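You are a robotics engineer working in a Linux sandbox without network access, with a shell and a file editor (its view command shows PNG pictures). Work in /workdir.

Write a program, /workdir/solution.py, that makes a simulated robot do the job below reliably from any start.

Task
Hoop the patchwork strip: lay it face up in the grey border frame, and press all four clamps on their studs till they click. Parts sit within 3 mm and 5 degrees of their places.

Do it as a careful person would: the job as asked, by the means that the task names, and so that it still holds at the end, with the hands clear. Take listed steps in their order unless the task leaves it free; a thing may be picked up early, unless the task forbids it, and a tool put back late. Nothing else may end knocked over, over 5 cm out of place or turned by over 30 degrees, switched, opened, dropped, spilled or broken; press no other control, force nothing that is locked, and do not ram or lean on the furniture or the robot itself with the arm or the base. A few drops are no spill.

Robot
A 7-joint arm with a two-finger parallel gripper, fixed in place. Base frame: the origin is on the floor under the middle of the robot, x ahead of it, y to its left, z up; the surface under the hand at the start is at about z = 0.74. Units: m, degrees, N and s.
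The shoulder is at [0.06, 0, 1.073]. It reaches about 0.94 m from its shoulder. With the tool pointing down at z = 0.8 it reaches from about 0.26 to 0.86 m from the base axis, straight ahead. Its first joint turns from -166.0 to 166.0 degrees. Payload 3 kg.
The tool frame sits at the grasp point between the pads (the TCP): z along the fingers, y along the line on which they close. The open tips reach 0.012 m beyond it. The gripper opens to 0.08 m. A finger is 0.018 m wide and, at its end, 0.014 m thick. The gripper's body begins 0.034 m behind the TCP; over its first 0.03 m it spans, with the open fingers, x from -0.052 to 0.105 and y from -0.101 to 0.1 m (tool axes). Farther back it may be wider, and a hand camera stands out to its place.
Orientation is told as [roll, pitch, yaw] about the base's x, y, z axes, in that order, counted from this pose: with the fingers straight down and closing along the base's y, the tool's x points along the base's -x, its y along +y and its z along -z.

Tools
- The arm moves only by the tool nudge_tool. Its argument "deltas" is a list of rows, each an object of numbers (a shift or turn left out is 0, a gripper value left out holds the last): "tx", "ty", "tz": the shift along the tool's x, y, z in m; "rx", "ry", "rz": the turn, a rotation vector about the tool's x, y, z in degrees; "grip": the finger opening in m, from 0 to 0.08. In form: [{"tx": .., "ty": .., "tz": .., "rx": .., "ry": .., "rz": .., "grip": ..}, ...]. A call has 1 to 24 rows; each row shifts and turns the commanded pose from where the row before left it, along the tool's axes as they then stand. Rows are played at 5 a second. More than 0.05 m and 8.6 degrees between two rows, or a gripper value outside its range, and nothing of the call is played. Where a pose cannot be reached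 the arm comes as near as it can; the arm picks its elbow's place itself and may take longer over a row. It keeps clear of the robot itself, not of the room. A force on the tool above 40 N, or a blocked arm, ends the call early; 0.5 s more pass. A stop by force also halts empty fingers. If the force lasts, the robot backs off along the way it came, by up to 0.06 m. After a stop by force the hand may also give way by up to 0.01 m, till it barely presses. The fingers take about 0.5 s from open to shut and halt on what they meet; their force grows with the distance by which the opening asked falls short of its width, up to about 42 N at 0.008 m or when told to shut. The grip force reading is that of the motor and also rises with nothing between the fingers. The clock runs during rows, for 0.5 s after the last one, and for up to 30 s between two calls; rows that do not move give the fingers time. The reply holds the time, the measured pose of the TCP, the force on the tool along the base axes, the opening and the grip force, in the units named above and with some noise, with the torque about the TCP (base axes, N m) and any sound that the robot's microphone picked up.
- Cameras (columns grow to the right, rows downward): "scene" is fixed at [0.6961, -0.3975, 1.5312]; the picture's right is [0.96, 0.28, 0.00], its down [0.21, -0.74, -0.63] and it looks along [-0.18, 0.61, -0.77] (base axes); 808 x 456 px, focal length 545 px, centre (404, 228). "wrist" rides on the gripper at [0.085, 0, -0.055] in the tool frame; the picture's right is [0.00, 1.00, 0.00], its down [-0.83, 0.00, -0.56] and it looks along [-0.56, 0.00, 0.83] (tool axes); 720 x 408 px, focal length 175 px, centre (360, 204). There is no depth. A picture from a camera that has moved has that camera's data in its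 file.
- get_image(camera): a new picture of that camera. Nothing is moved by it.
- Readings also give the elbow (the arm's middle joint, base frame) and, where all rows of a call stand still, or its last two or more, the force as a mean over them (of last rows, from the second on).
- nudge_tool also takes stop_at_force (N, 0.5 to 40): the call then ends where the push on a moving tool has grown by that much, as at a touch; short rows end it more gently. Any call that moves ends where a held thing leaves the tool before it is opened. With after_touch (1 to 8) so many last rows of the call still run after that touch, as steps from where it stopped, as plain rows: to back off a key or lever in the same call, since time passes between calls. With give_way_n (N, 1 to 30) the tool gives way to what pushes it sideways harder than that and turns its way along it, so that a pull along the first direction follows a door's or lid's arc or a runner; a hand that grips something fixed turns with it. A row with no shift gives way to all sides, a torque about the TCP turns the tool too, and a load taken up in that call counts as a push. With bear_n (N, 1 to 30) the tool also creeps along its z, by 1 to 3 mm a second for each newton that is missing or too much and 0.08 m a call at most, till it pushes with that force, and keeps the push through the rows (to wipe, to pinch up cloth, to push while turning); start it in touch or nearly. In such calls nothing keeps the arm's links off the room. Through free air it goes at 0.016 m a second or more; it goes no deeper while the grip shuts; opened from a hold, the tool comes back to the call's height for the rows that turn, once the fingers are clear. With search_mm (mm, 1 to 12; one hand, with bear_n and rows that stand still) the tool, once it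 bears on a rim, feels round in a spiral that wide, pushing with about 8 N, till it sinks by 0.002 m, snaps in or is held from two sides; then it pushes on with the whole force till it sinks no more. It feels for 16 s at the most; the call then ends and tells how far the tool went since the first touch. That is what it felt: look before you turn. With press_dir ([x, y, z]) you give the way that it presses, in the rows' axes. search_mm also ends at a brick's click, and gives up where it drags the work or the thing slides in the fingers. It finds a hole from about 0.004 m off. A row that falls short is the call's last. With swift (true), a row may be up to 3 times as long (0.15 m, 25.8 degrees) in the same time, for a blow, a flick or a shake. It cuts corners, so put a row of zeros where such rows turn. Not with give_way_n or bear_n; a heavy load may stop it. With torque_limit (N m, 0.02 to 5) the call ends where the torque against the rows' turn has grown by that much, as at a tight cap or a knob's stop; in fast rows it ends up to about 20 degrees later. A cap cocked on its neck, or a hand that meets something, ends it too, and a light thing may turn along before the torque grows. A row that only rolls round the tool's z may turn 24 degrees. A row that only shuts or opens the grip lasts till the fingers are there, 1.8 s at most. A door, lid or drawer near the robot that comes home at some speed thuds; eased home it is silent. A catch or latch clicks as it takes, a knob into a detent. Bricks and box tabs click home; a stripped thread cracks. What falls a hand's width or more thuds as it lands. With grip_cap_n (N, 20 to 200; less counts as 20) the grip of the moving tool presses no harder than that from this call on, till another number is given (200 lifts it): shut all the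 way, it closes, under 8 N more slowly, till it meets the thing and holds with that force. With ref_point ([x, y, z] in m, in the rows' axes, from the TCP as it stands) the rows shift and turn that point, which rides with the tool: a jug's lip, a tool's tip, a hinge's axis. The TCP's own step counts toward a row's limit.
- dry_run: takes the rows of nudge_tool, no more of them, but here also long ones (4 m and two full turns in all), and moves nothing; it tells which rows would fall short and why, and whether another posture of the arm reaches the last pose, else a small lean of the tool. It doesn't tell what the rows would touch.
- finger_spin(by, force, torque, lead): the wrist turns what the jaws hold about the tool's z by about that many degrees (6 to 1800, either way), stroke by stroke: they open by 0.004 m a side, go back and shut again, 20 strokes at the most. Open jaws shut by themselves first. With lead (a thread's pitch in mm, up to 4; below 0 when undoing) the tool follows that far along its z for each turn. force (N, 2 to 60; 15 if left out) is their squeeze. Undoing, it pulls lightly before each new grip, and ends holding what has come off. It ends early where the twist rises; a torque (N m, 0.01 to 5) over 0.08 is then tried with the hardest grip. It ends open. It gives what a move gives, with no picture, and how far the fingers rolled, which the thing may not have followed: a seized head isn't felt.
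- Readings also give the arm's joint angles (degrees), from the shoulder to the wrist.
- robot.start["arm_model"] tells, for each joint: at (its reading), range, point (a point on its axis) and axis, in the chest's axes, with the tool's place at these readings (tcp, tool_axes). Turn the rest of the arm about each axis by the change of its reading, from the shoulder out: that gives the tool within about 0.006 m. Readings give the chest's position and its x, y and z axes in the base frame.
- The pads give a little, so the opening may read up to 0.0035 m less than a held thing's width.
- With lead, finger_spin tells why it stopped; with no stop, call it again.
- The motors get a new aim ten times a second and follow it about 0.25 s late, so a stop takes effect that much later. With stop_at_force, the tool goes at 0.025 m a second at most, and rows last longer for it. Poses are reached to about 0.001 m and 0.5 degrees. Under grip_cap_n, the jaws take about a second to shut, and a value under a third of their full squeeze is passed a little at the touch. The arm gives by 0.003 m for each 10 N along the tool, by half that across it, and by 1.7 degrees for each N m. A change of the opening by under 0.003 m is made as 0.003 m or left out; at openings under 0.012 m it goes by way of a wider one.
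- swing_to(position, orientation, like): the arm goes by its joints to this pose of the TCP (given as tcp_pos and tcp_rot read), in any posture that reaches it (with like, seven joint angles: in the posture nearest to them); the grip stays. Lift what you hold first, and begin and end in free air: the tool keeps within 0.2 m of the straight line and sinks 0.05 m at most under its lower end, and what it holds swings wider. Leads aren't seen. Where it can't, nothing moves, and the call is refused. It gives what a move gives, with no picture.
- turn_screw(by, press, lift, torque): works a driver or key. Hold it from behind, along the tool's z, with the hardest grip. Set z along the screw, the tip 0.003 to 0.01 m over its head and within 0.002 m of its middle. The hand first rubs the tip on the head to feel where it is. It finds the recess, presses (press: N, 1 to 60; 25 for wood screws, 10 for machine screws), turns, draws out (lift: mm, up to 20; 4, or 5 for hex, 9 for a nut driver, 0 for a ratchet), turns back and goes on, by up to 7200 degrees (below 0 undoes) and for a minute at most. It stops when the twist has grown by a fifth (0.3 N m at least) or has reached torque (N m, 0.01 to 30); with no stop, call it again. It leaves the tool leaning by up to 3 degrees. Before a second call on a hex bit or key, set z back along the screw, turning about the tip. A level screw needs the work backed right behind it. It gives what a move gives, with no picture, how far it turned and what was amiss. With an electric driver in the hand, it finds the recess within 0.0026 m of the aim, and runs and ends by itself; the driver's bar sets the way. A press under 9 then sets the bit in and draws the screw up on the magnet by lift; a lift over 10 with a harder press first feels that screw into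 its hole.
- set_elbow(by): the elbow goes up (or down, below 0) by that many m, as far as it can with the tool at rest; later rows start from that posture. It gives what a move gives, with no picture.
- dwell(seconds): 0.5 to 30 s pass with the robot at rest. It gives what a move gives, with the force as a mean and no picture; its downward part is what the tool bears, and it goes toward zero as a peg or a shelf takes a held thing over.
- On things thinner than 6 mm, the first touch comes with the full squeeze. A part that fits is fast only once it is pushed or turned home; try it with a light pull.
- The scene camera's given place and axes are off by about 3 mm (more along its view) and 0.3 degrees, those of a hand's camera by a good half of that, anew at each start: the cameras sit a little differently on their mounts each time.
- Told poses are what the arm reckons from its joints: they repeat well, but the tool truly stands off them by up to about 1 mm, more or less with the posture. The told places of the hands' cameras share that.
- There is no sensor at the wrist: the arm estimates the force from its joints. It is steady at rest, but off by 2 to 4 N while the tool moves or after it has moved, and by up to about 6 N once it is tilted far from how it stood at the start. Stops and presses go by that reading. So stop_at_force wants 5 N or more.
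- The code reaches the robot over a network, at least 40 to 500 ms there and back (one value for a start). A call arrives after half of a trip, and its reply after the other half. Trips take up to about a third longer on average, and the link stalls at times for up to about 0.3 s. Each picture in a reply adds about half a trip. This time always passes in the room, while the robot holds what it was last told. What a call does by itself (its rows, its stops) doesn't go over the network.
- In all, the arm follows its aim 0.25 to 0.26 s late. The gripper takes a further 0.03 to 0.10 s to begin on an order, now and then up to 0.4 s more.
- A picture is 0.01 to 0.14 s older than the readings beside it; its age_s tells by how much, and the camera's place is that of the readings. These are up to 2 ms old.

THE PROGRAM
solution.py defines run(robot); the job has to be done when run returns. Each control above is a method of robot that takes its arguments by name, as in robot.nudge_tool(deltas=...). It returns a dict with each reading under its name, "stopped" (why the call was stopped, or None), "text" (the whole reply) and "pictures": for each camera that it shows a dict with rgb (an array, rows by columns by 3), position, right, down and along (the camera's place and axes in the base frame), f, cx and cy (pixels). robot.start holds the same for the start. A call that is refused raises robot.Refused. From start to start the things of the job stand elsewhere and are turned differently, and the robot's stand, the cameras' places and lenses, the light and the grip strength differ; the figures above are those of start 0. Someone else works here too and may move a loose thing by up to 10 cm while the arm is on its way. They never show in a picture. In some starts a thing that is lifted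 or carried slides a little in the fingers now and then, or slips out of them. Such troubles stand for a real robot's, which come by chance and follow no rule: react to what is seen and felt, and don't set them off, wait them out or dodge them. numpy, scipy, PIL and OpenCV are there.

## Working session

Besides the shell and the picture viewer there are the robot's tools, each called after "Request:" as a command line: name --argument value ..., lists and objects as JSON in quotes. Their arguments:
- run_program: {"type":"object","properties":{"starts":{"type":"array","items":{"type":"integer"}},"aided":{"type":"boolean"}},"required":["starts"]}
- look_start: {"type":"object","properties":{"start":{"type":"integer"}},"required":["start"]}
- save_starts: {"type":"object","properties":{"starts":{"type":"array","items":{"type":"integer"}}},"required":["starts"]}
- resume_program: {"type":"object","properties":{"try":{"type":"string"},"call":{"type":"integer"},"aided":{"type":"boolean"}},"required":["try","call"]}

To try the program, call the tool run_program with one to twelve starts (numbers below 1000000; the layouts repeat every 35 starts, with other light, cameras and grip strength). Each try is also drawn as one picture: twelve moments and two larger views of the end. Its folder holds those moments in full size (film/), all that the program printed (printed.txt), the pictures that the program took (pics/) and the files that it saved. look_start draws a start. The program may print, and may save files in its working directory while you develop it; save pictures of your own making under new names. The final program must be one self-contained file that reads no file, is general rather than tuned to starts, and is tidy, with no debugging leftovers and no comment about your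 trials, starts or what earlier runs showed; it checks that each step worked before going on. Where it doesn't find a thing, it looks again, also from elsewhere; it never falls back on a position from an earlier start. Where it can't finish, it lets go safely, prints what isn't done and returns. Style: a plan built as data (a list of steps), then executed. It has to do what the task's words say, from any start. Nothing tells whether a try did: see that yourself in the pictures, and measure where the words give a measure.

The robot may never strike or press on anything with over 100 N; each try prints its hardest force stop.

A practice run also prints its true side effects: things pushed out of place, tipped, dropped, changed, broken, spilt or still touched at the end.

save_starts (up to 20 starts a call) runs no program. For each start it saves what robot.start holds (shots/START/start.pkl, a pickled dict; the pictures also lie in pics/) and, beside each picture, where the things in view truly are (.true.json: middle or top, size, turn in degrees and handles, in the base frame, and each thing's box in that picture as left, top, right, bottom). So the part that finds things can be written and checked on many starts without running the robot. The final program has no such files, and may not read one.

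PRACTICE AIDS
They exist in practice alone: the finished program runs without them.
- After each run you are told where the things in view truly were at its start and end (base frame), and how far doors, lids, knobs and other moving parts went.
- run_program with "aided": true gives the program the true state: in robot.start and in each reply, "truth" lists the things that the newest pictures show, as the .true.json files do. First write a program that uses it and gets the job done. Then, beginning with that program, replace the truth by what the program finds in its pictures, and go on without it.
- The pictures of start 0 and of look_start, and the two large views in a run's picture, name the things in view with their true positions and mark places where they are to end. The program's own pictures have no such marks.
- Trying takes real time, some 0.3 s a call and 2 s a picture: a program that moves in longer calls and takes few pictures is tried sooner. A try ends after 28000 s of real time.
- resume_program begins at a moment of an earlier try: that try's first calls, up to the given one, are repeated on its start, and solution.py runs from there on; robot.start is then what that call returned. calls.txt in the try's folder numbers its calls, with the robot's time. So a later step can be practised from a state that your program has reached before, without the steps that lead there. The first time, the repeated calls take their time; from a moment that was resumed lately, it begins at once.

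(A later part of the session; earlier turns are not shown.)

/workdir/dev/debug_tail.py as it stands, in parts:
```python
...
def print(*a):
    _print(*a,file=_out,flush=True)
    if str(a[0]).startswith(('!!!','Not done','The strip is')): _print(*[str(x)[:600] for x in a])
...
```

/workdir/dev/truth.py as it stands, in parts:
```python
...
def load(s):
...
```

Request:
run_program --starts '[145,146,147,148,149,150,151,152,153,154,155,156]'

```text
start 145: the program ran to its end; ended at 207 s after 125 calls; force stops 0; side effects: none; picture: runs/053_start145/film.png
truly, at the start (base frame, m): patchwork strip middle [0.753, 0.087, 0.766], turned -90.0 degrees; long frame clamp middle [0.715, -0.12, 0.747], turned 148.0 degrees; long frame clamp middle [0.497, 0.03, 0.747], turned 100.0 degrees; short frame clamp middle [0.835, 0.071, 0.747], turned 95.0 degrees; short frame clamp middle [0.812, 0.288, 0.747], turned -175.0 degrees; border frame middle [0.613, 0.087, 0.758], turned -90.0 degrees
truly, at the end (base frame, m): patchwork strip middle [0.612, 0.086, 0.756], turned -90.0 degrees; long frame clamp middle [0.579, 0.086, 0.765], turned 90.0 degrees; long frame clamp middle [0.647, 0.087, 0.765], turned 90.0 degrees; short frame clamp middle [0.612, 0.173, 0.765], turned 90.0 degrees; short frame clamp middle [0.613, 0.0, 0.765], turned -90.0 degrees; border frame middle [0.613, 0.087, 0.758], turned -90.0 degrees; number ring middle [0.632, -0.243, 0.76], turned -90.0 degrees; thumb nut middle [0.58, -0.243, 0.762], turned -90.0 degrees; tension spring middle [0.684, -0.243, 0.766], turned -90.0 degrees; parts board middle [0.658, -0.243, 0.752], turned 0.0 degrees; spring cup middle [0.736, -0.243, 0.76], turned -90.0 degrees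; tensioner block middle [0.648, -0.383, 0.788], turned -90.0 degrees
The strip is hooped.

start 146: the program ran to its end; ended at 264 s after 139 calls; force stops 0; side effects: none; picture: runs/053_start146/film.png
truly, at the start (base frame, m): patchwork strip middle [0.753, 0.287, 0.766], turned -90.0 degrees; long frame clamp middle [0.73, 0.479, 0.747], turned 132.0 degrees; long frame clamp middle [0.643, 0.063, 0.747], turned 154.0 degrees; short frame clamp middle [0.463, 0.377, 0.747], turned 113.0 degrees; short frame clamp middle [0.848, 0.106, 0.747], turned -142.0 degrees; thumb nut middle [0.58, -0.043, 0.762], turned -90.0 degrees; number ring middle [0.632, -0.043, 0.76], turned -90.0 degrees; tension spring middle [0.684, -0.043, 0.766], turned -90.0 degrees; parts board middle [0.658, -0.043, 0.752], turned 0.0 degrees; tensioner block middle [0.648, -0.183, 0.788], turned -90.0 degrees
truly, at the end (base frame, m): patchwork strip middle [0.613, 0.288, 0.756], turned -90.0 degrees; long frame clamp middle [0.58, 0.288, 0.765], turned 90.0 degrees; long frame clamp middle [0.648, 0.287, 0.765], turned 90.0 degrees; short frame clamp middle [0.614, 0.374, 0.765], turned 90.0 degrees; short frame clamp middle [0.613, 0.201, 0.765], turned -91.0 degrees; border frame middle [0.614, 0.288, 0.758], turned -90.0 degrees; number ring middle [0.632, -0.043, 0.76], turned -90.0 degrees; thumb nut middle [0.58, -0.043, 0.762], turned -90.0 degrees; tension spring middle [0.684, -0.043, 0.766], turned -90.0 degrees; parts board middle [0.658, -0.043, 0.752], turned 0.0 degrees; spring cup middle [0.736, -0.043, 0.76], turned -90.0 degrees; tensioner block middle [0.648, -0.183, 0.788], turned -90.0 degrees
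The strip is hooped.

start 147: the program ran to its end; ended at 274 s after 150 calls; force stops 0; side effects: none; picture: runs/053_start147/film.png
truly, at the start (base frame, m): patchwork strip middle [0.753, 0.187, 0.766], turned -90.0 degrees; long frame clamp middle [0.874, 0.274, 0.747], turned -26.0 degrees; long frame clamp middle [0.512, 0.079, 0.747], turned -108.0 degrees; short frame clamp middle [0.472, 0.237, 0.747], turned 160.0 degrees; short frame clamp middle [0.844, 0.023, 0.747], turned -9.0 degrees; thumb nut middle [0.58, -0.143, 0.762], turned -90.0 degrees; number ring middle [0.632, -0.143, 0.76], turned -90.0 degrees; tensioner block middle [0.648, -0.283, 0.788], turned -90.0 degrees; tension spring middle [0.684, -0.143, 0.766], turned -90.0 degrees; parts board middle [0.658, -0.143, 0.752], turned 0.0 degrees; scrap tray middle [0.598, -0.433, 0.749], turned -90.0 degrees
truly, at the end (base frame, m): patchwork strip middle [0.614, 0.188, 0.756], turned -90.0 degrees; long frame clamp middle [0.58, 0.188, 0.765], turned -90.0 degrees; long frame clamp middle [0.648, 0.188, 0.765], turned -90.0 degrees; short frame clamp middle [0.614, 0.274, 0.765], turned 90.0 degrees; short frame clamp middle [0.614, 0.101, 0.765], turned 91.0 degrees; border frame middle [0.614, 0.188, 0.758], turned -90.0 degrees; number ring middle [0.632, -0.143, 0.76], turned -90.0 degrees; thumb nut middle [0.58, -0.143, 0.762], turned -90.0 degrees; tension spring middle [0.684, -0.143, 0.766], turned -90.0 degrees; parts board middle [0.658, -0.143, 0.752], turned 0.0 degrees; spring cup middle [0.736, -0.143, 0.76], turned -90.0 degrees; tensioner block middle [0.648, -0.283, 0.788], turned -90.0 degrees
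press on the far long clamp: the arm was stopped: stopped in row 5: the held thing left the tool; the commanded pose is now the measured one
The strip is hooped.

start 148: the program ran to its end; ended at 216 s after 119 calls; force stops 0; side effects: none; picture: runs/053_start148/film.png
truly, at the start (base frame, m): patchwork strip middle [0.753, 0.287, 0.766], turned -90.0 degrees; long frame clamp middle [0.512, 0.453, 0.747], turned -156.0 degrees; long frame clamp middle [0.524, 0.109, 0.747], turned 8.0 degrees; short frame clamp middle [0.504, 0.197, 0.747], turned 39.0 degrees; short frame clamp middle [0.625, 0.077, 0.747], turned 170.0 degrees; border frame middle [0.613, 0.287, 0.758], turned -90.0 degrees; thumb nut middle [0.58, -0.043, 0.762], turned -90.0 degrees; number ring middle [0.632, -0.043, 0.76], turned -90.0 degrees; tension spring middle [0.684, -0.043, 0.766], turned -90.0 degrees; parts board middle [0.658, -0.043, 0.752], turned 0.0 degrees; spring cup middle [0.736, -0.043, 0.76], turned -90.0 degrees
truly, at the end (base frame, m): patchwork strip middle [0.614, 0.287, 0.756], turned -90.0 degrees; long frame clamp middle [0.647, 0.287, 0.765], turned -90.0 degrees; long frame clamp middle [0.579, 0.287, 0.765], turned 90.0 degrees; short frame clamp middle [0.612, 0.374, 0.765], turned 90.0 degrees; short frame clamp middle [0.613, 0.201, 0.765], turned -89.0 degrees; border frame middle [0.613, 0.287, 0.758], turned -90.0 degrees; number ring middle [0.632, -0.043, 0.76], turned -90.0 degrees; thumb nut middle [0.58, -0.043, 0.762], turned -90.0 degrees; tension spring middle [0.684, -0.043, 0.766], turned -90.0 degrees; parts board middle [0.658, -0.043, 0.752], turned 0.0 degrees; spring cup middle [0.736, -0.043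, 0.76], turned -90.0 degrees; tensioner block middle [0.648, -0.183, 0.788], turned -90.0 degrees
The strip is hooped.

start 149: the program ran to its end; ended at 223 s after 125 calls; force stops 0; side effects: none; picture: runs/053_start149/film.png
truly, at the start (base frame, m): patchwork strip middle [0.753, 0.187, 0.766], turned -90.0 degrees; long frame clamp middle [0.877, 0.109, 0.747], turned -59.0 degrees; long frame clamp middle [0.647, -0.028, 0.747], turned 81.0 degrees; short frame clamp middle [0.503, 0.285, 0.747], turned -127.0 degrees; short frame clamp middle [0.596, 0.427, 0.747], turned 130.0 degrees; thumb nut middle [0.58, -0.143, 0.762], turned -90.0 degrees; number ring middle [0.632, -0.143, 0.76], turned -90.0 degrees; tensioner block middle [0.648, -0.283, 0.788], turned -90.0 degrees; parts board middle [0.658, -0.143, 0.752], turned 0.0 degrees; tension spring middle [0.684, -0.143, 0.766], turned -90.0 degrees; scrap tray middle [0.598, -0.433, 0.749], turned -90.0 degrees; spring cup middle [0.736, -0.143, 0.76], turned -90.0 degrees; rusty disc middle [0.758, -0.293, 0.742], turned -90.0 degrees; spare disc holder middle [0.718, -0.423, 0.752], turned -90.0 degrees
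truly, at the end (base frame, m): patchwork strip middle [0.614, 0.187, 0.756], turned -90.0 degrees; long frame clamp middle [0.579, 0.187, 0.765], turned -90.0 degrees; long frame clamp middle [0.647, 0.188, 0.765], turned 90.0 degrees; short frame clamp middle [0.613, 0.274, 0.765], turned -89.0 degrees; short frame clamp middle [0.613, 0.101, 0.765], turned 91.0 degrees; border frame middle [0.613, 0.187, 0.758], turned -90.0 degrees; number ring middle [0.632, -0.143, 0.76], turned -90.0 degrees; thumb nut middle [0.58, -0.143, 0.762], turned -90.0 degrees; tension spring middle [0.684, -0.143, 0.766], turned -90.0 degrees; parts board middle [0.658, -0.143, 0.752], turned 0.0 degrees; spring cup middle [0.736, -0.143, 0.76], turned -90.0 degrees; tensioner block middle [0.648, -0.283, 0.788], turned -90.0 degrees
The strip is hooped.

start 150: the program ran to its end; ended at 266 s after 131 calls; force stops 0; side effects: none; picture: runs/053_start150/film.png
truly, at the start (base frame, m): patchwork strip middle [0.753, 0.187, 0.766], turned -90.0 degrees; long frame clamp middle [0.694, 0.345, 0.747], turned -2.0 degrees; long frame clamp middle [0.875, 0.122, 0.747], turned 178.0 degrees; short frame clamp middle [0.675, 0.431, 0.747], turned 83.0 degrees; short frame clamp middle [0.653, 0.04, 0.747], turned 129.0 degrees; thumb nut middle [0.58, -0.143, 0.762], turned -90.0 degrees; number ring middle [0.632, -0.143, 0.76], turned -90.0 degrees; tension spring middle [0.684, -0.143, 0.766], turned -90.0 degrees; border frame middle [0.613, 0.187, 0.758], turned -90.0 degrees; parts board middle [0.658, -0.143, 0.752], turned 0.0 degrees; spring cup middle [0.736, -0.143, 0.76], turned -90.0 degrees; tensioner block middle [0.648, -0.283, 0.788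], turned -90.0 degrees
truly, at the end (base frame, m): patchwork strip middle [0.613, 0.187, 0.756], turned -90.0 degrees; long frame clamp middle [0.647, 0.188, 0.765], turned -90.0 degrees; long frame clamp middle [0.579, 0.188, 0.765], turned -90.0 degrees; short frame clamp middle [0.613, 0.101, 0.765], turned 90.0 degrees; short frame clamp middle [0.613, 0.274, 0.765], turned 90.0 degrees; border frame middle [0.613, 0.188, 0.758], turned -90.0 degrees; number ring middle [0.632, -0.143, 0.76], turned -90.0 degrees; thumb nut middle [0.58, -0.143, 0.762], turned -90.0 degrees; tension spring middle [0.684, -0.143, 0.766], turned -90.0 degrees; parts board middle [0.658, -0.143, 0.752], turned 0.0 degrees; spring cup middle [0.736, -0.143, 0.76], turned -90.0 degrees; tensioner block middle [0.648, -0.283, 0.788], turned -90.0 degrees
The strip is hooped.

start 151: the program ran to its end; ended at 354 s after 158 calls; force stops 0; side effects: none; picture: runs/053_start151/film.png
truly, at the start (base frame, m): patchwork strip middle [0.382, -0.683, 0.766], turned -135.0 degrees; long frame clamp middle [0.537, -0.577, 0.747], turned 162.0 degrees; long frame clamp middle [0.164, -0.801, 0.747], turned -81.0 degrees; short frame clamp middle [0.207, -0.41, 0.747], turned 170.0 degrees; short frame clamp middle [0.095, -0.716, 0.747], turned -58.0 degrees
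truly, at the end (base frame, m): patchwork strip middle [0.283, -0.585, 0.756], turned -135.0 degrees; long frame clamp middle [0.259, -0.561, 0.765], turned -135.0 degrees; long frame clamp middle [0.307, -0.609, 0.765], turned -135.0 degrees; short frame clamp middle [0.344, -0.524, 0.765], turned 45.0 degrees; short frame clamp middle [0.222, -0.646, 0.765], turned 45.0 degrees; border frame middle [0.283, -0.585, 0.758], turned -135.0 degrees; number ring middle [0.063, -0.831, 0.76], turned -135.0 degrees; thumb nut middle [0.026, -0.794, 0.762], turned -135.0 degrees; tension spring middle [0.1, -0.868, 0.766], turned -135.0 degrees; parts board middle [0.081, -0.849, 0.752], turned -45.0 degrees; spring cup middle [0.136, -0.904, 0.76], turned -135.0 degrees; tensioner block middle [-0.025, -0.941, 0.788], turned -135.0 degrees
lay the strip in the frame: the arm was stopped: stopped in row 4: the held thing left the tool; the commanded pose is now the measured one
The strip is hooped.

start 152: the program ran to its end; ended at 250 s after 135 calls; force stops 0; side effects: none; picture: runs/053_start152/film.png
truly, at the start (base frame, m): patchwork strip middle [0.753, 0.387, 0.766], turned -90.0 degrees; long frame clamp middle [0.67, 0.633, 0.747], turned 23.0 degrees; long frame clamp middle [0.505, 0.196, 0.747], turned -108.0 degrees; short frame clamp middle [0.521, 0.535, 0.747], turned -132.0 degrees; short frame clamp middle [0.625, 0.181, 0.747], turned 110.0 degrees; border frame middle [0.613, 0.387, 0.758], turned -90.0 degrees; thumb nut middle [0.58, 0.057, 0.762], turned -90.0 degrees; number ring middle [0.632, 0.057, 0.76], turned -90.0 degrees; parts board middle [0.658, 0.057, 0.752], turned 0.0 degrees
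truly, at the end (base frame, m): patchwork strip middle [0.613, 0.388, 0.756], turned -90.0 degrees; long frame clamp middle [0.579, 0.387, 0.765], turned -90.0 degrees; long frame clamp middle [0.647, 0.387, 0.765], turned -90.0 degrees; short frame clamp middle [0.613, 0.474, 0.765], turned -89.0 degrees; short frame clamp middle [0.614, 0.301, 0.765], turned 90.0 degrees; border frame middle [0.613, 0.387, 0.758], turned -90.0 degrees; number ring middle [0.632, 0.057, 0.76], turned -90.0 degrees; thumb nut middle [0.58, 0.057, 0.762], turned -90.0 degrees; tension spring middle [0.684, 0.057, 0.766], turned -90.0 degrees; parts board middle [0.658, 0.057, 0.752], turned 0.0 degrees; spring cup middle [0.736, 0.057, 0.76], turned -90.0 degrees; tensioner block middle [0.648, -0.083, 0.788], turned -90.0 degrees
The strip is hooped.

start 153: the program ran to its end; ended at 193 s after 112 calls; force stops 0; side effects: none; picture: runs/053_start153/film.png
truly, at the start (base frame, m): patchwork strip middle [0.803, 0.287, 0.766], turned -90.0 degrees; long frame clamp middle [0.512, 0.381, 0.747], turned -85.0 degrees; long frame clamp middle [0.586, 0.096, 0.747], turned 28.0 degrees; short frame clamp middle [0.554, 0.198, 0.747], turned -143.0 degrees; short frame clamp middle [0.745, 0.1, 0.747], turned -13.0 degrees; thumb nut middle [0.63, -0.043, 0.762], turned -90.0 degrees; number ring middle [0.682, -0.043, 0.76], turned -90.0 degrees; tensioner block middle [0.698, -0.183, 0.788], turned -90.0 degrees; parts board middle [0.708, -0.043, 0.752], turned 0.0 degrees; tension spring middle [0.734, -0.043, 0.766], turned -90.0 degrees; scrap tray middle [0.648, -0.333, 0.749], turned -90.0 degrees; spring cup middle [0.786, -0.043, 0.76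], turned -90.0 degrees; rusty disc middle [0.808, -0.193, 0.742], turned -90.0 degrees
truly, at the end (base frame, m): patchwork strip middle [0.663, 0.288, 0.756], turned -90.0 degrees; long frame clamp middle [0.697, 0.287, 0.765], turned -90.0 degrees; long frame clamp middle [0.629, 0.288, 0.765], turned 90.0 degrees; short frame clamp middle [0.663, 0.374, 0.765], turned -90.0 degrees; short frame clamp middle [0.663, 0.201, 0.765], turned -91.0 degrees; border frame middle [0.663, 0.287, 0.758], turned -90.0 degrees; number ring middle [0.682, -0.043, 0.76], turned -90.0 degrees; thumb nut middle [0.63, -0.043, 0.762], turned -90.0 degrees; tension spring middle [0.734, -0.043, 0.766], turned -90.0 degrees; parts board middle [0.708, -0.043, 0.752], turned 0.0 degrees; spring cup middle [0.786, -0.043, 0.76], turned -90.0 degrees; tensioner block middle [0.698, -0.183, 0.788], turned -90.0 degrees
The strip is hooped.

start 154: the program ran to its end; ended at 207 s after 117 calls; force stops 0; side effects: none; picture: runs/053_start154/film.png
truly, at the start (base frame, m): patchwork strip middle [0.753, 0.087, 0.766], turned -90.0 degrees; long frame clamp middle [0.762, 0.338, 0.747], turned 16.0 degrees; long frame clamp middle [0.585, -0.082, 0.747], turned 178.0 degrees; short frame clamp middle [0.513, 0.187, 0.747], turned 113.0 degrees; short frame clamp middle [0.73, -0.072, 0.747], turned -116.0 degrees
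truly, at the end (base frame, m): patchwork strip middle [0.613, 0.087, 0.756], turned -90.0 degrees; long frame clamp middle [0.579, 0.086, 0.765], turned -90.0 degrees; long frame clamp middle [0.647, 0.086, 0.765], turned -90.0 degrees; short frame clamp middle [0.613, 0.173, 0.765], turned 90.0 degrees; short frame clamp middle [0.613, 0.0, 0.765], turned -91.0 degrees; border frame middle [0.613, 0.086, 0.758], turned -90.0 degrees; thumb nut middle [0.58, -0.243, 0.762], turned -90.0 degrees; number ring middle [0.632, -0.243, 0.76], turned -90.0 degrees; tension spring middle [0.684, -0.243, 0.766], turned -90.0 degrees; parts board middle [0.658, -0.243, 0.752], turned 0.0 degrees; spring cup middle [0.736, -0.243, 0.76], turned -90.0 degrees; tensioner block middle [0.648, -0.383, 0.788], turned -90.0 degrees
press on the left short clamp: the fingers did not close on the short clamp
The strip is hooped.

start 155: the program ran to its end; ended at 262 s after 127 calls; force stops 0; side effects: none; picture: runs/053_start155/film.png
truly, at the start (base frame, m): patchwork strip middle [0.803, 0.237, 0.766], turned -90.0 degrees; long frame clamp middle [0.659, 0.419, 0.747], turned -40.0 degrees; long frame clamp middle [0.622, 0.022, 0.747], turned 111.0 degrees; short frame clamp middle [0.514, 0.356, 0.747], turned 61.0 degrees; short frame clamp middle [0.857, 0.038, 0.747], turned 51.0 degrees; border frame middle [0.663, 0.237, 0.758], turned -90.0 degrees; thumb nut middle [0.63, -0.093, 0.762], turned -90.0 degrees; number ring middle [0.682, -0.093, 0.76], turned -90.0 degrees; parts board middle [0.708, -0.093, 0.752], turned 0.0 degrees; tension spring middle [0.734, -0.093, 0.766], turned -90.0 degrees; spring cup middle [0.786, -0.093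, 0.76], turned -90.0 degrees; tensioner block middle [0.698, -0.233, 0.788], turned -90.0 degrees
truly, at the end (base frame, m): patchwork strip middle [0.663, 0.237, 0.756], turned -91.0 degrees; long frame clamp middle [0.697, 0.237, 0.765], turned -91.0 degrees; long frame clamp middle [0.629, 0.238, 0.765], turned 89.0 degrees; short frame clamp middle [0.664, 0.324, 0.765], turned 89.0 degrees; short frame clamp middle [0.662, 0.151, 0.765], turned 89.0 degrees; border frame middle [0.663, 0.237, 0.758], turned -91.0 degrees; number ring middle [0.682, -0.093, 0.76], turned -90.0 degrees; thumb nut middle [0.63, -0.093, 0.762], turned -90.0 degrees; tension spring middle [0.734, -0.093, 0.766], turned -90.0 degrees; parts board middle [0.708, -0.093, 0.752], turned 0.0 degrees; spring cup middle [0.786, -0.093, 0.76], turned -90.0 degrees; tensioner block middle [0.698, -0.233, 0.788], turned -90.0 degrees
The strip is hooped.

start 156: the program ran to its end; ended at 258 s after 134 calls; force stops 0; side effects: none; picture: runs/053_start156/film.png
truly, at the start (base frame, m): patchwork strip middle [0.753, 0.287, 0.766], turned -90.0 degrees; long frame clamp middle [0.574, 0.526, 0.747], turned 97.0 degrees; long frame clamp middle [0.374, 0.167, 0.747], turned -33.0 degrees; short frame clamp middle [0.706, 0.491, 0.747], turned 69.0 degrees; short frame clamp middle [0.792, 0.081, 0.747], turned 52.0 degrees
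truly, at the end (base frame, m): patchwork strip middle [0.614, 0.288, 0.756], turned -90.0 degrees; long frame clamp middle [0.648, 0.288, 0.765], turned 90.0 degrees; long frame clamp middle [0.58, 0.288, 0.765], turned 90.0 degrees; short frame clamp middle [0.614, 0.374, 0.765], turned 90.0 degrees; short frame clamp middle [0.613, 0.201, 0.765], turned 90.0 degrees; border frame middle [0.614, 0.288, 0.758], turned -90.0 degrees; number ring middle [0.632, -0.043, 0.76], turned -90.0 degrees; thumb nut middle [0.58, -0.043, 0.762], turned -90.0 degrees; tension spring middle [0.684, -0.043, 0.766], turned -90.0 degrees; parts board middle [0.658, -0.043, 0.752], turned 0.0 degrees; spring cup middle [0.736, -0.043, 0.76], turned -90.0 degrees; tensioner block middle [0.648, -0.183, 0.788], turned -90.0 degrees
The strip is hooped.
```

View /workdir/runs/053_start151/film.png

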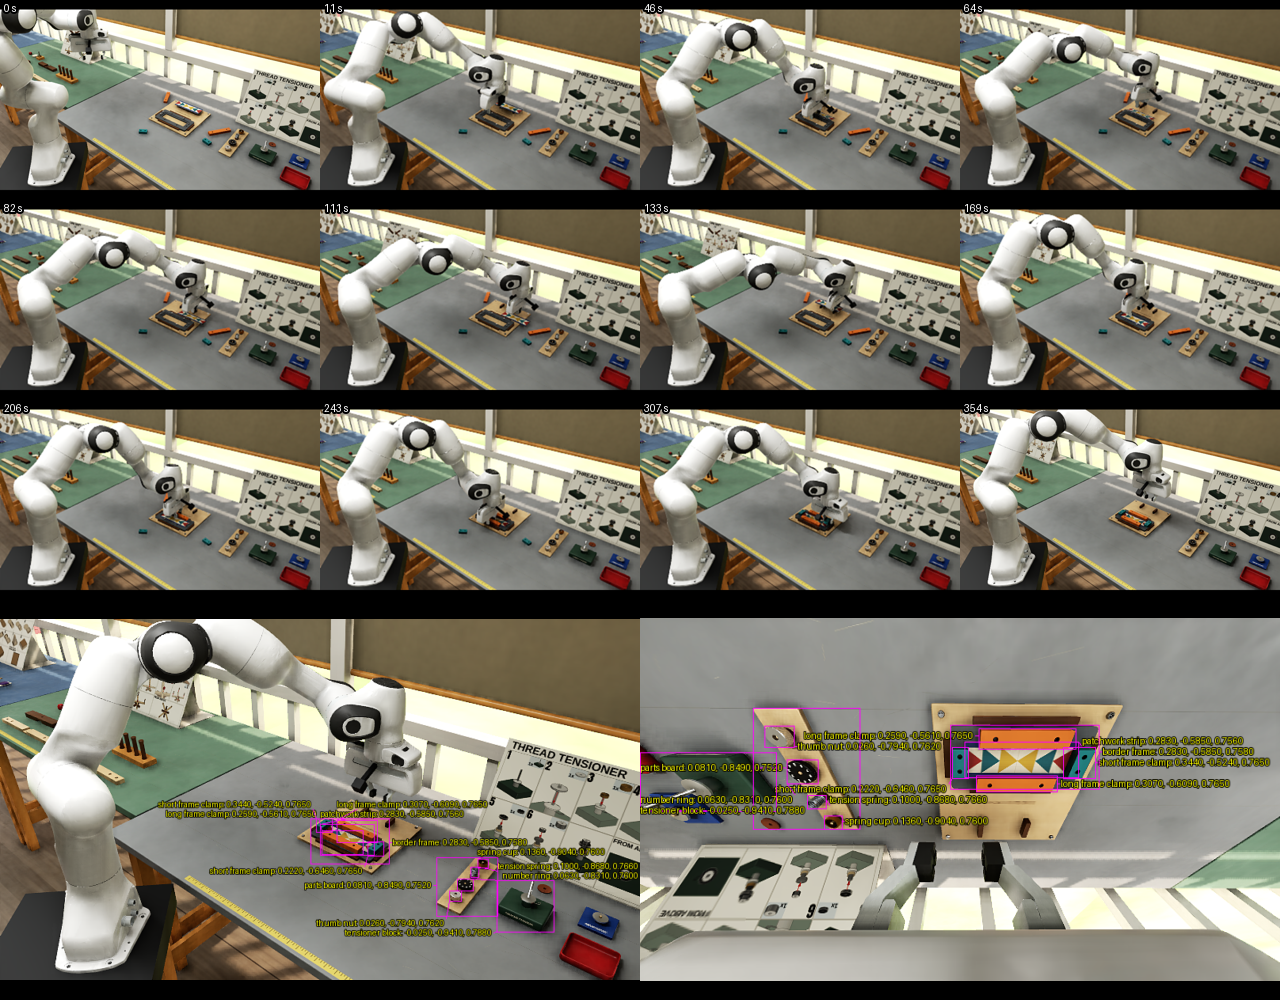

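```bash
cd /workdir && ls runs/053_start154 && head -5 runs/053_start154/calls.txt | cut -c1-300; for s in $(seq 145 156); do echo -n "$s snaps: "; grep -o "snap\|click" runs/053_start$s/calls.txt | wc -l; done; grep -n "thud\|pop" runs/053_start*/calls.txt | cut -c1-200 | head
```

```text
calls.txt
film
film.png
pics
printed.txt
solution.py
1 0.1 s get_image
2 4.9 s nudge_tool
3 5.0 s get_image
4 8.7 s nudge_tool
5 8.8 s get_image
145 snaps: 0
146 snaps: 0
147 snaps: 0
148 snaps: 0
149 snaps: 0
150 snaps: 0
151 snaps: 0
152 snaps: 0
153 snaps: 0
154 snaps: 0
155 snaps: 0
156 snaps: 0
```

View /workdir/runs/053_start154/film.png

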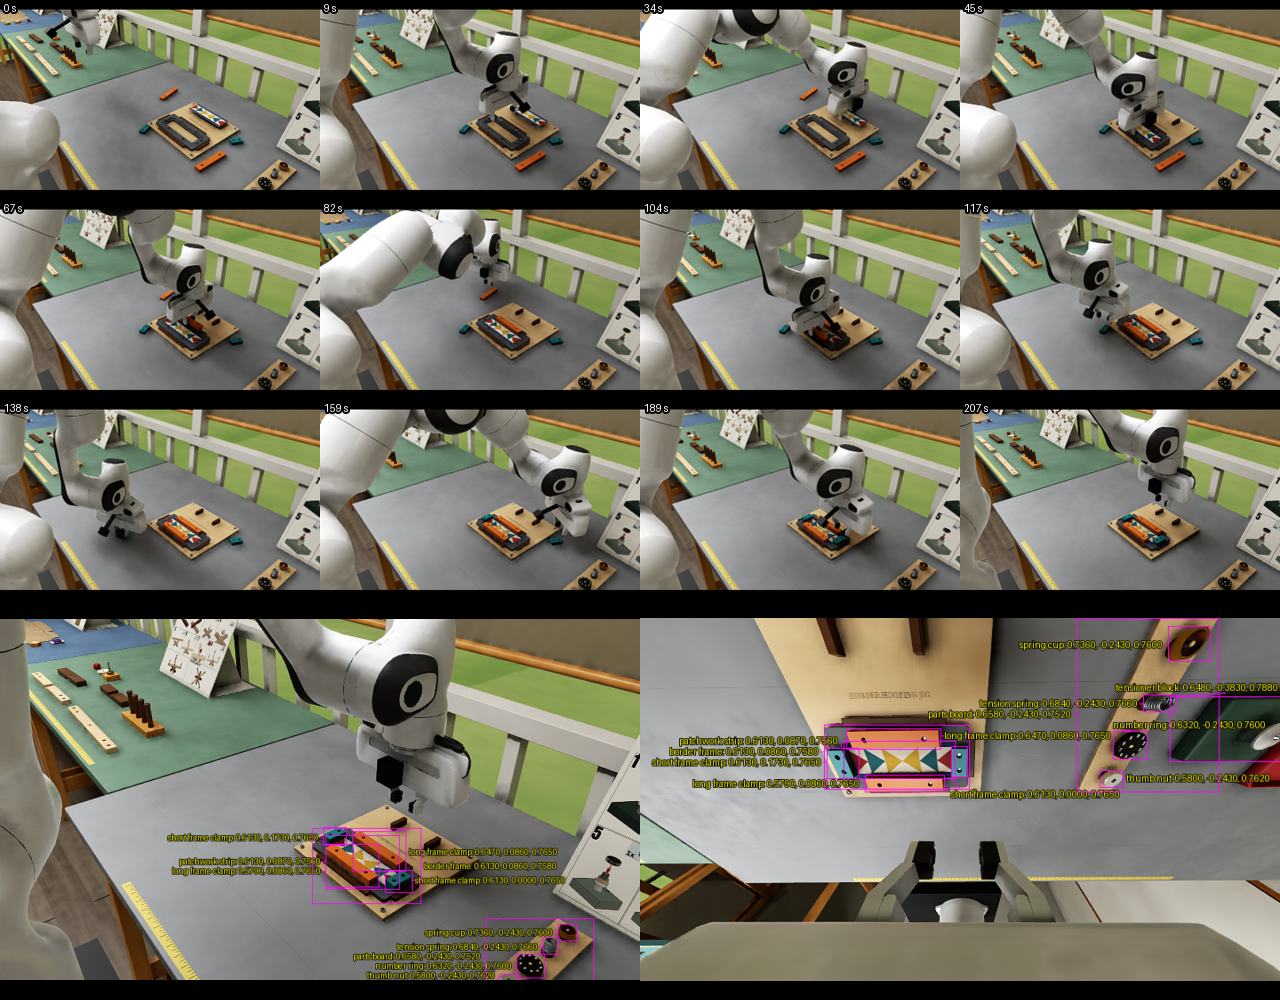

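```bash
cd /workdir && ls runs/053_start154/pics | grep png | tr '\n' ' '; echo; sed -n 66,100p runs/053_start154/calls.txt | tr '\n' ';'
```

```text
000_scene.png 000_wrist.png 001_scene.png 003_wrist.png 006_wrist.png 008_wrist.png 011_wrist.png 013_wrist.png 017_wrist.png 023_wrist.png 026_wrist.png 033_wrist.png 037_wrist.png 043_wrist.png 046_wrist.png 053_wrist.png 057_wrist.png 064_wrist.png 067_wrist.png 076_wrist.png 079_wrist.png 088_wrist.png 091_wrist.png 097_wrist.png 100_wrist.png 108_wrist.png 112_wrist.png 118_wrist.png 120_wrist.png 130_wrist.png 132_wrist.png 134_wrist.png 136_wrist.png 139_wrist.png 141_wrist.png 
66 122.3 s nudge_tool;67 123.5 s nudge_tool;68 124.8 s nudge_tool;69 126.8 s nudge_tool;70 128.1 s nudge_tool;71 128.2 s get_image;72 130.3 s nudge_tool;73 130.4 s get_image;74 132.1 s nudge_tool;75 137.1 s nudge_tool;76 138.3 s nudge_tool;77 140.1 s nudge_tool;78 140.3 s get_image;79 142.5 s nudge_tool;80 143.7 s nudge_tool;81 143.8 s get_image;82 145.4 s nudge_tool;83 149.6 s nudge_tool;84 152.4 s nudge_tool;85 153.4 s nudge_tool;86 155.4 s nudge_tool;87 156.7 s nudge_tool;88 156.8 s get_image;89 159.5 s nudge_tool;90 160.5 s nudge_tool;91 160.7 s get_image;92 162.3 s nudge_tool;93 167.4 s nudge_tool;94 168.8 s nudge_tool;95 170.6 s nudge_tool;96 170.7 s get_image;97 172.8 s nudge_tool;98 172.9 s get_image;99 174.5 s nudge_tool;100 178.4 s nudge_tool;
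```

```bash
cd /workdir && sed -n 58,75p runs/053_start154/calls.txt | tr '\n' ';'; python - <<'E'
import json,cv2,numpy as np
d='runs/053_start154/pics/'
ims=[]
for n in ('079','088','091'):
    j=json.load(open(d+n+'_wrist.json')); print(n,{k:j[k] for k in j if k in('position','time_s','age_s')})
    ims.append(cv2.resize(cv2.imread(d+n+'_wrist.png'),None,fx=0.6,fy=0.6,interpolation=cv2.INTER_AREA))
cv2.imwrite('/tmp/m154.png',np.hstack(ims))
E
```

```text
58 107.9 s nudge_tool;59 110.0 s nudge_tool;60 111.2 s nudge_tool;61 111.3 s get_image;62 114.5 s nudge_tool;63 115.5 s nudge_tool;64 115.7 s get_image;65 117.3 s nudge_tool;66 122.3 s nudge_tool;67 123.5 s nudge_tool;68 124.8 s nudge_tool;69 126.8 s nudge_tool;70 128.1 s nudge_tool;71 128.2 s get_image;72 130.3 s nudge_tool;73 130.4 s get_image;74 132.1 s nudge_tool;75 137.1 s nudge_tool;079 {'position': [0.4381, 0.1541, 0.8657], 'age_s': 0.042}
088 {'position': [0.4341, 0.1528, 0.8655], 'age_s': 0.02}
091 {'position': [0.3536, 0.1859, 0.8658], 'age_s': 0.023}
```

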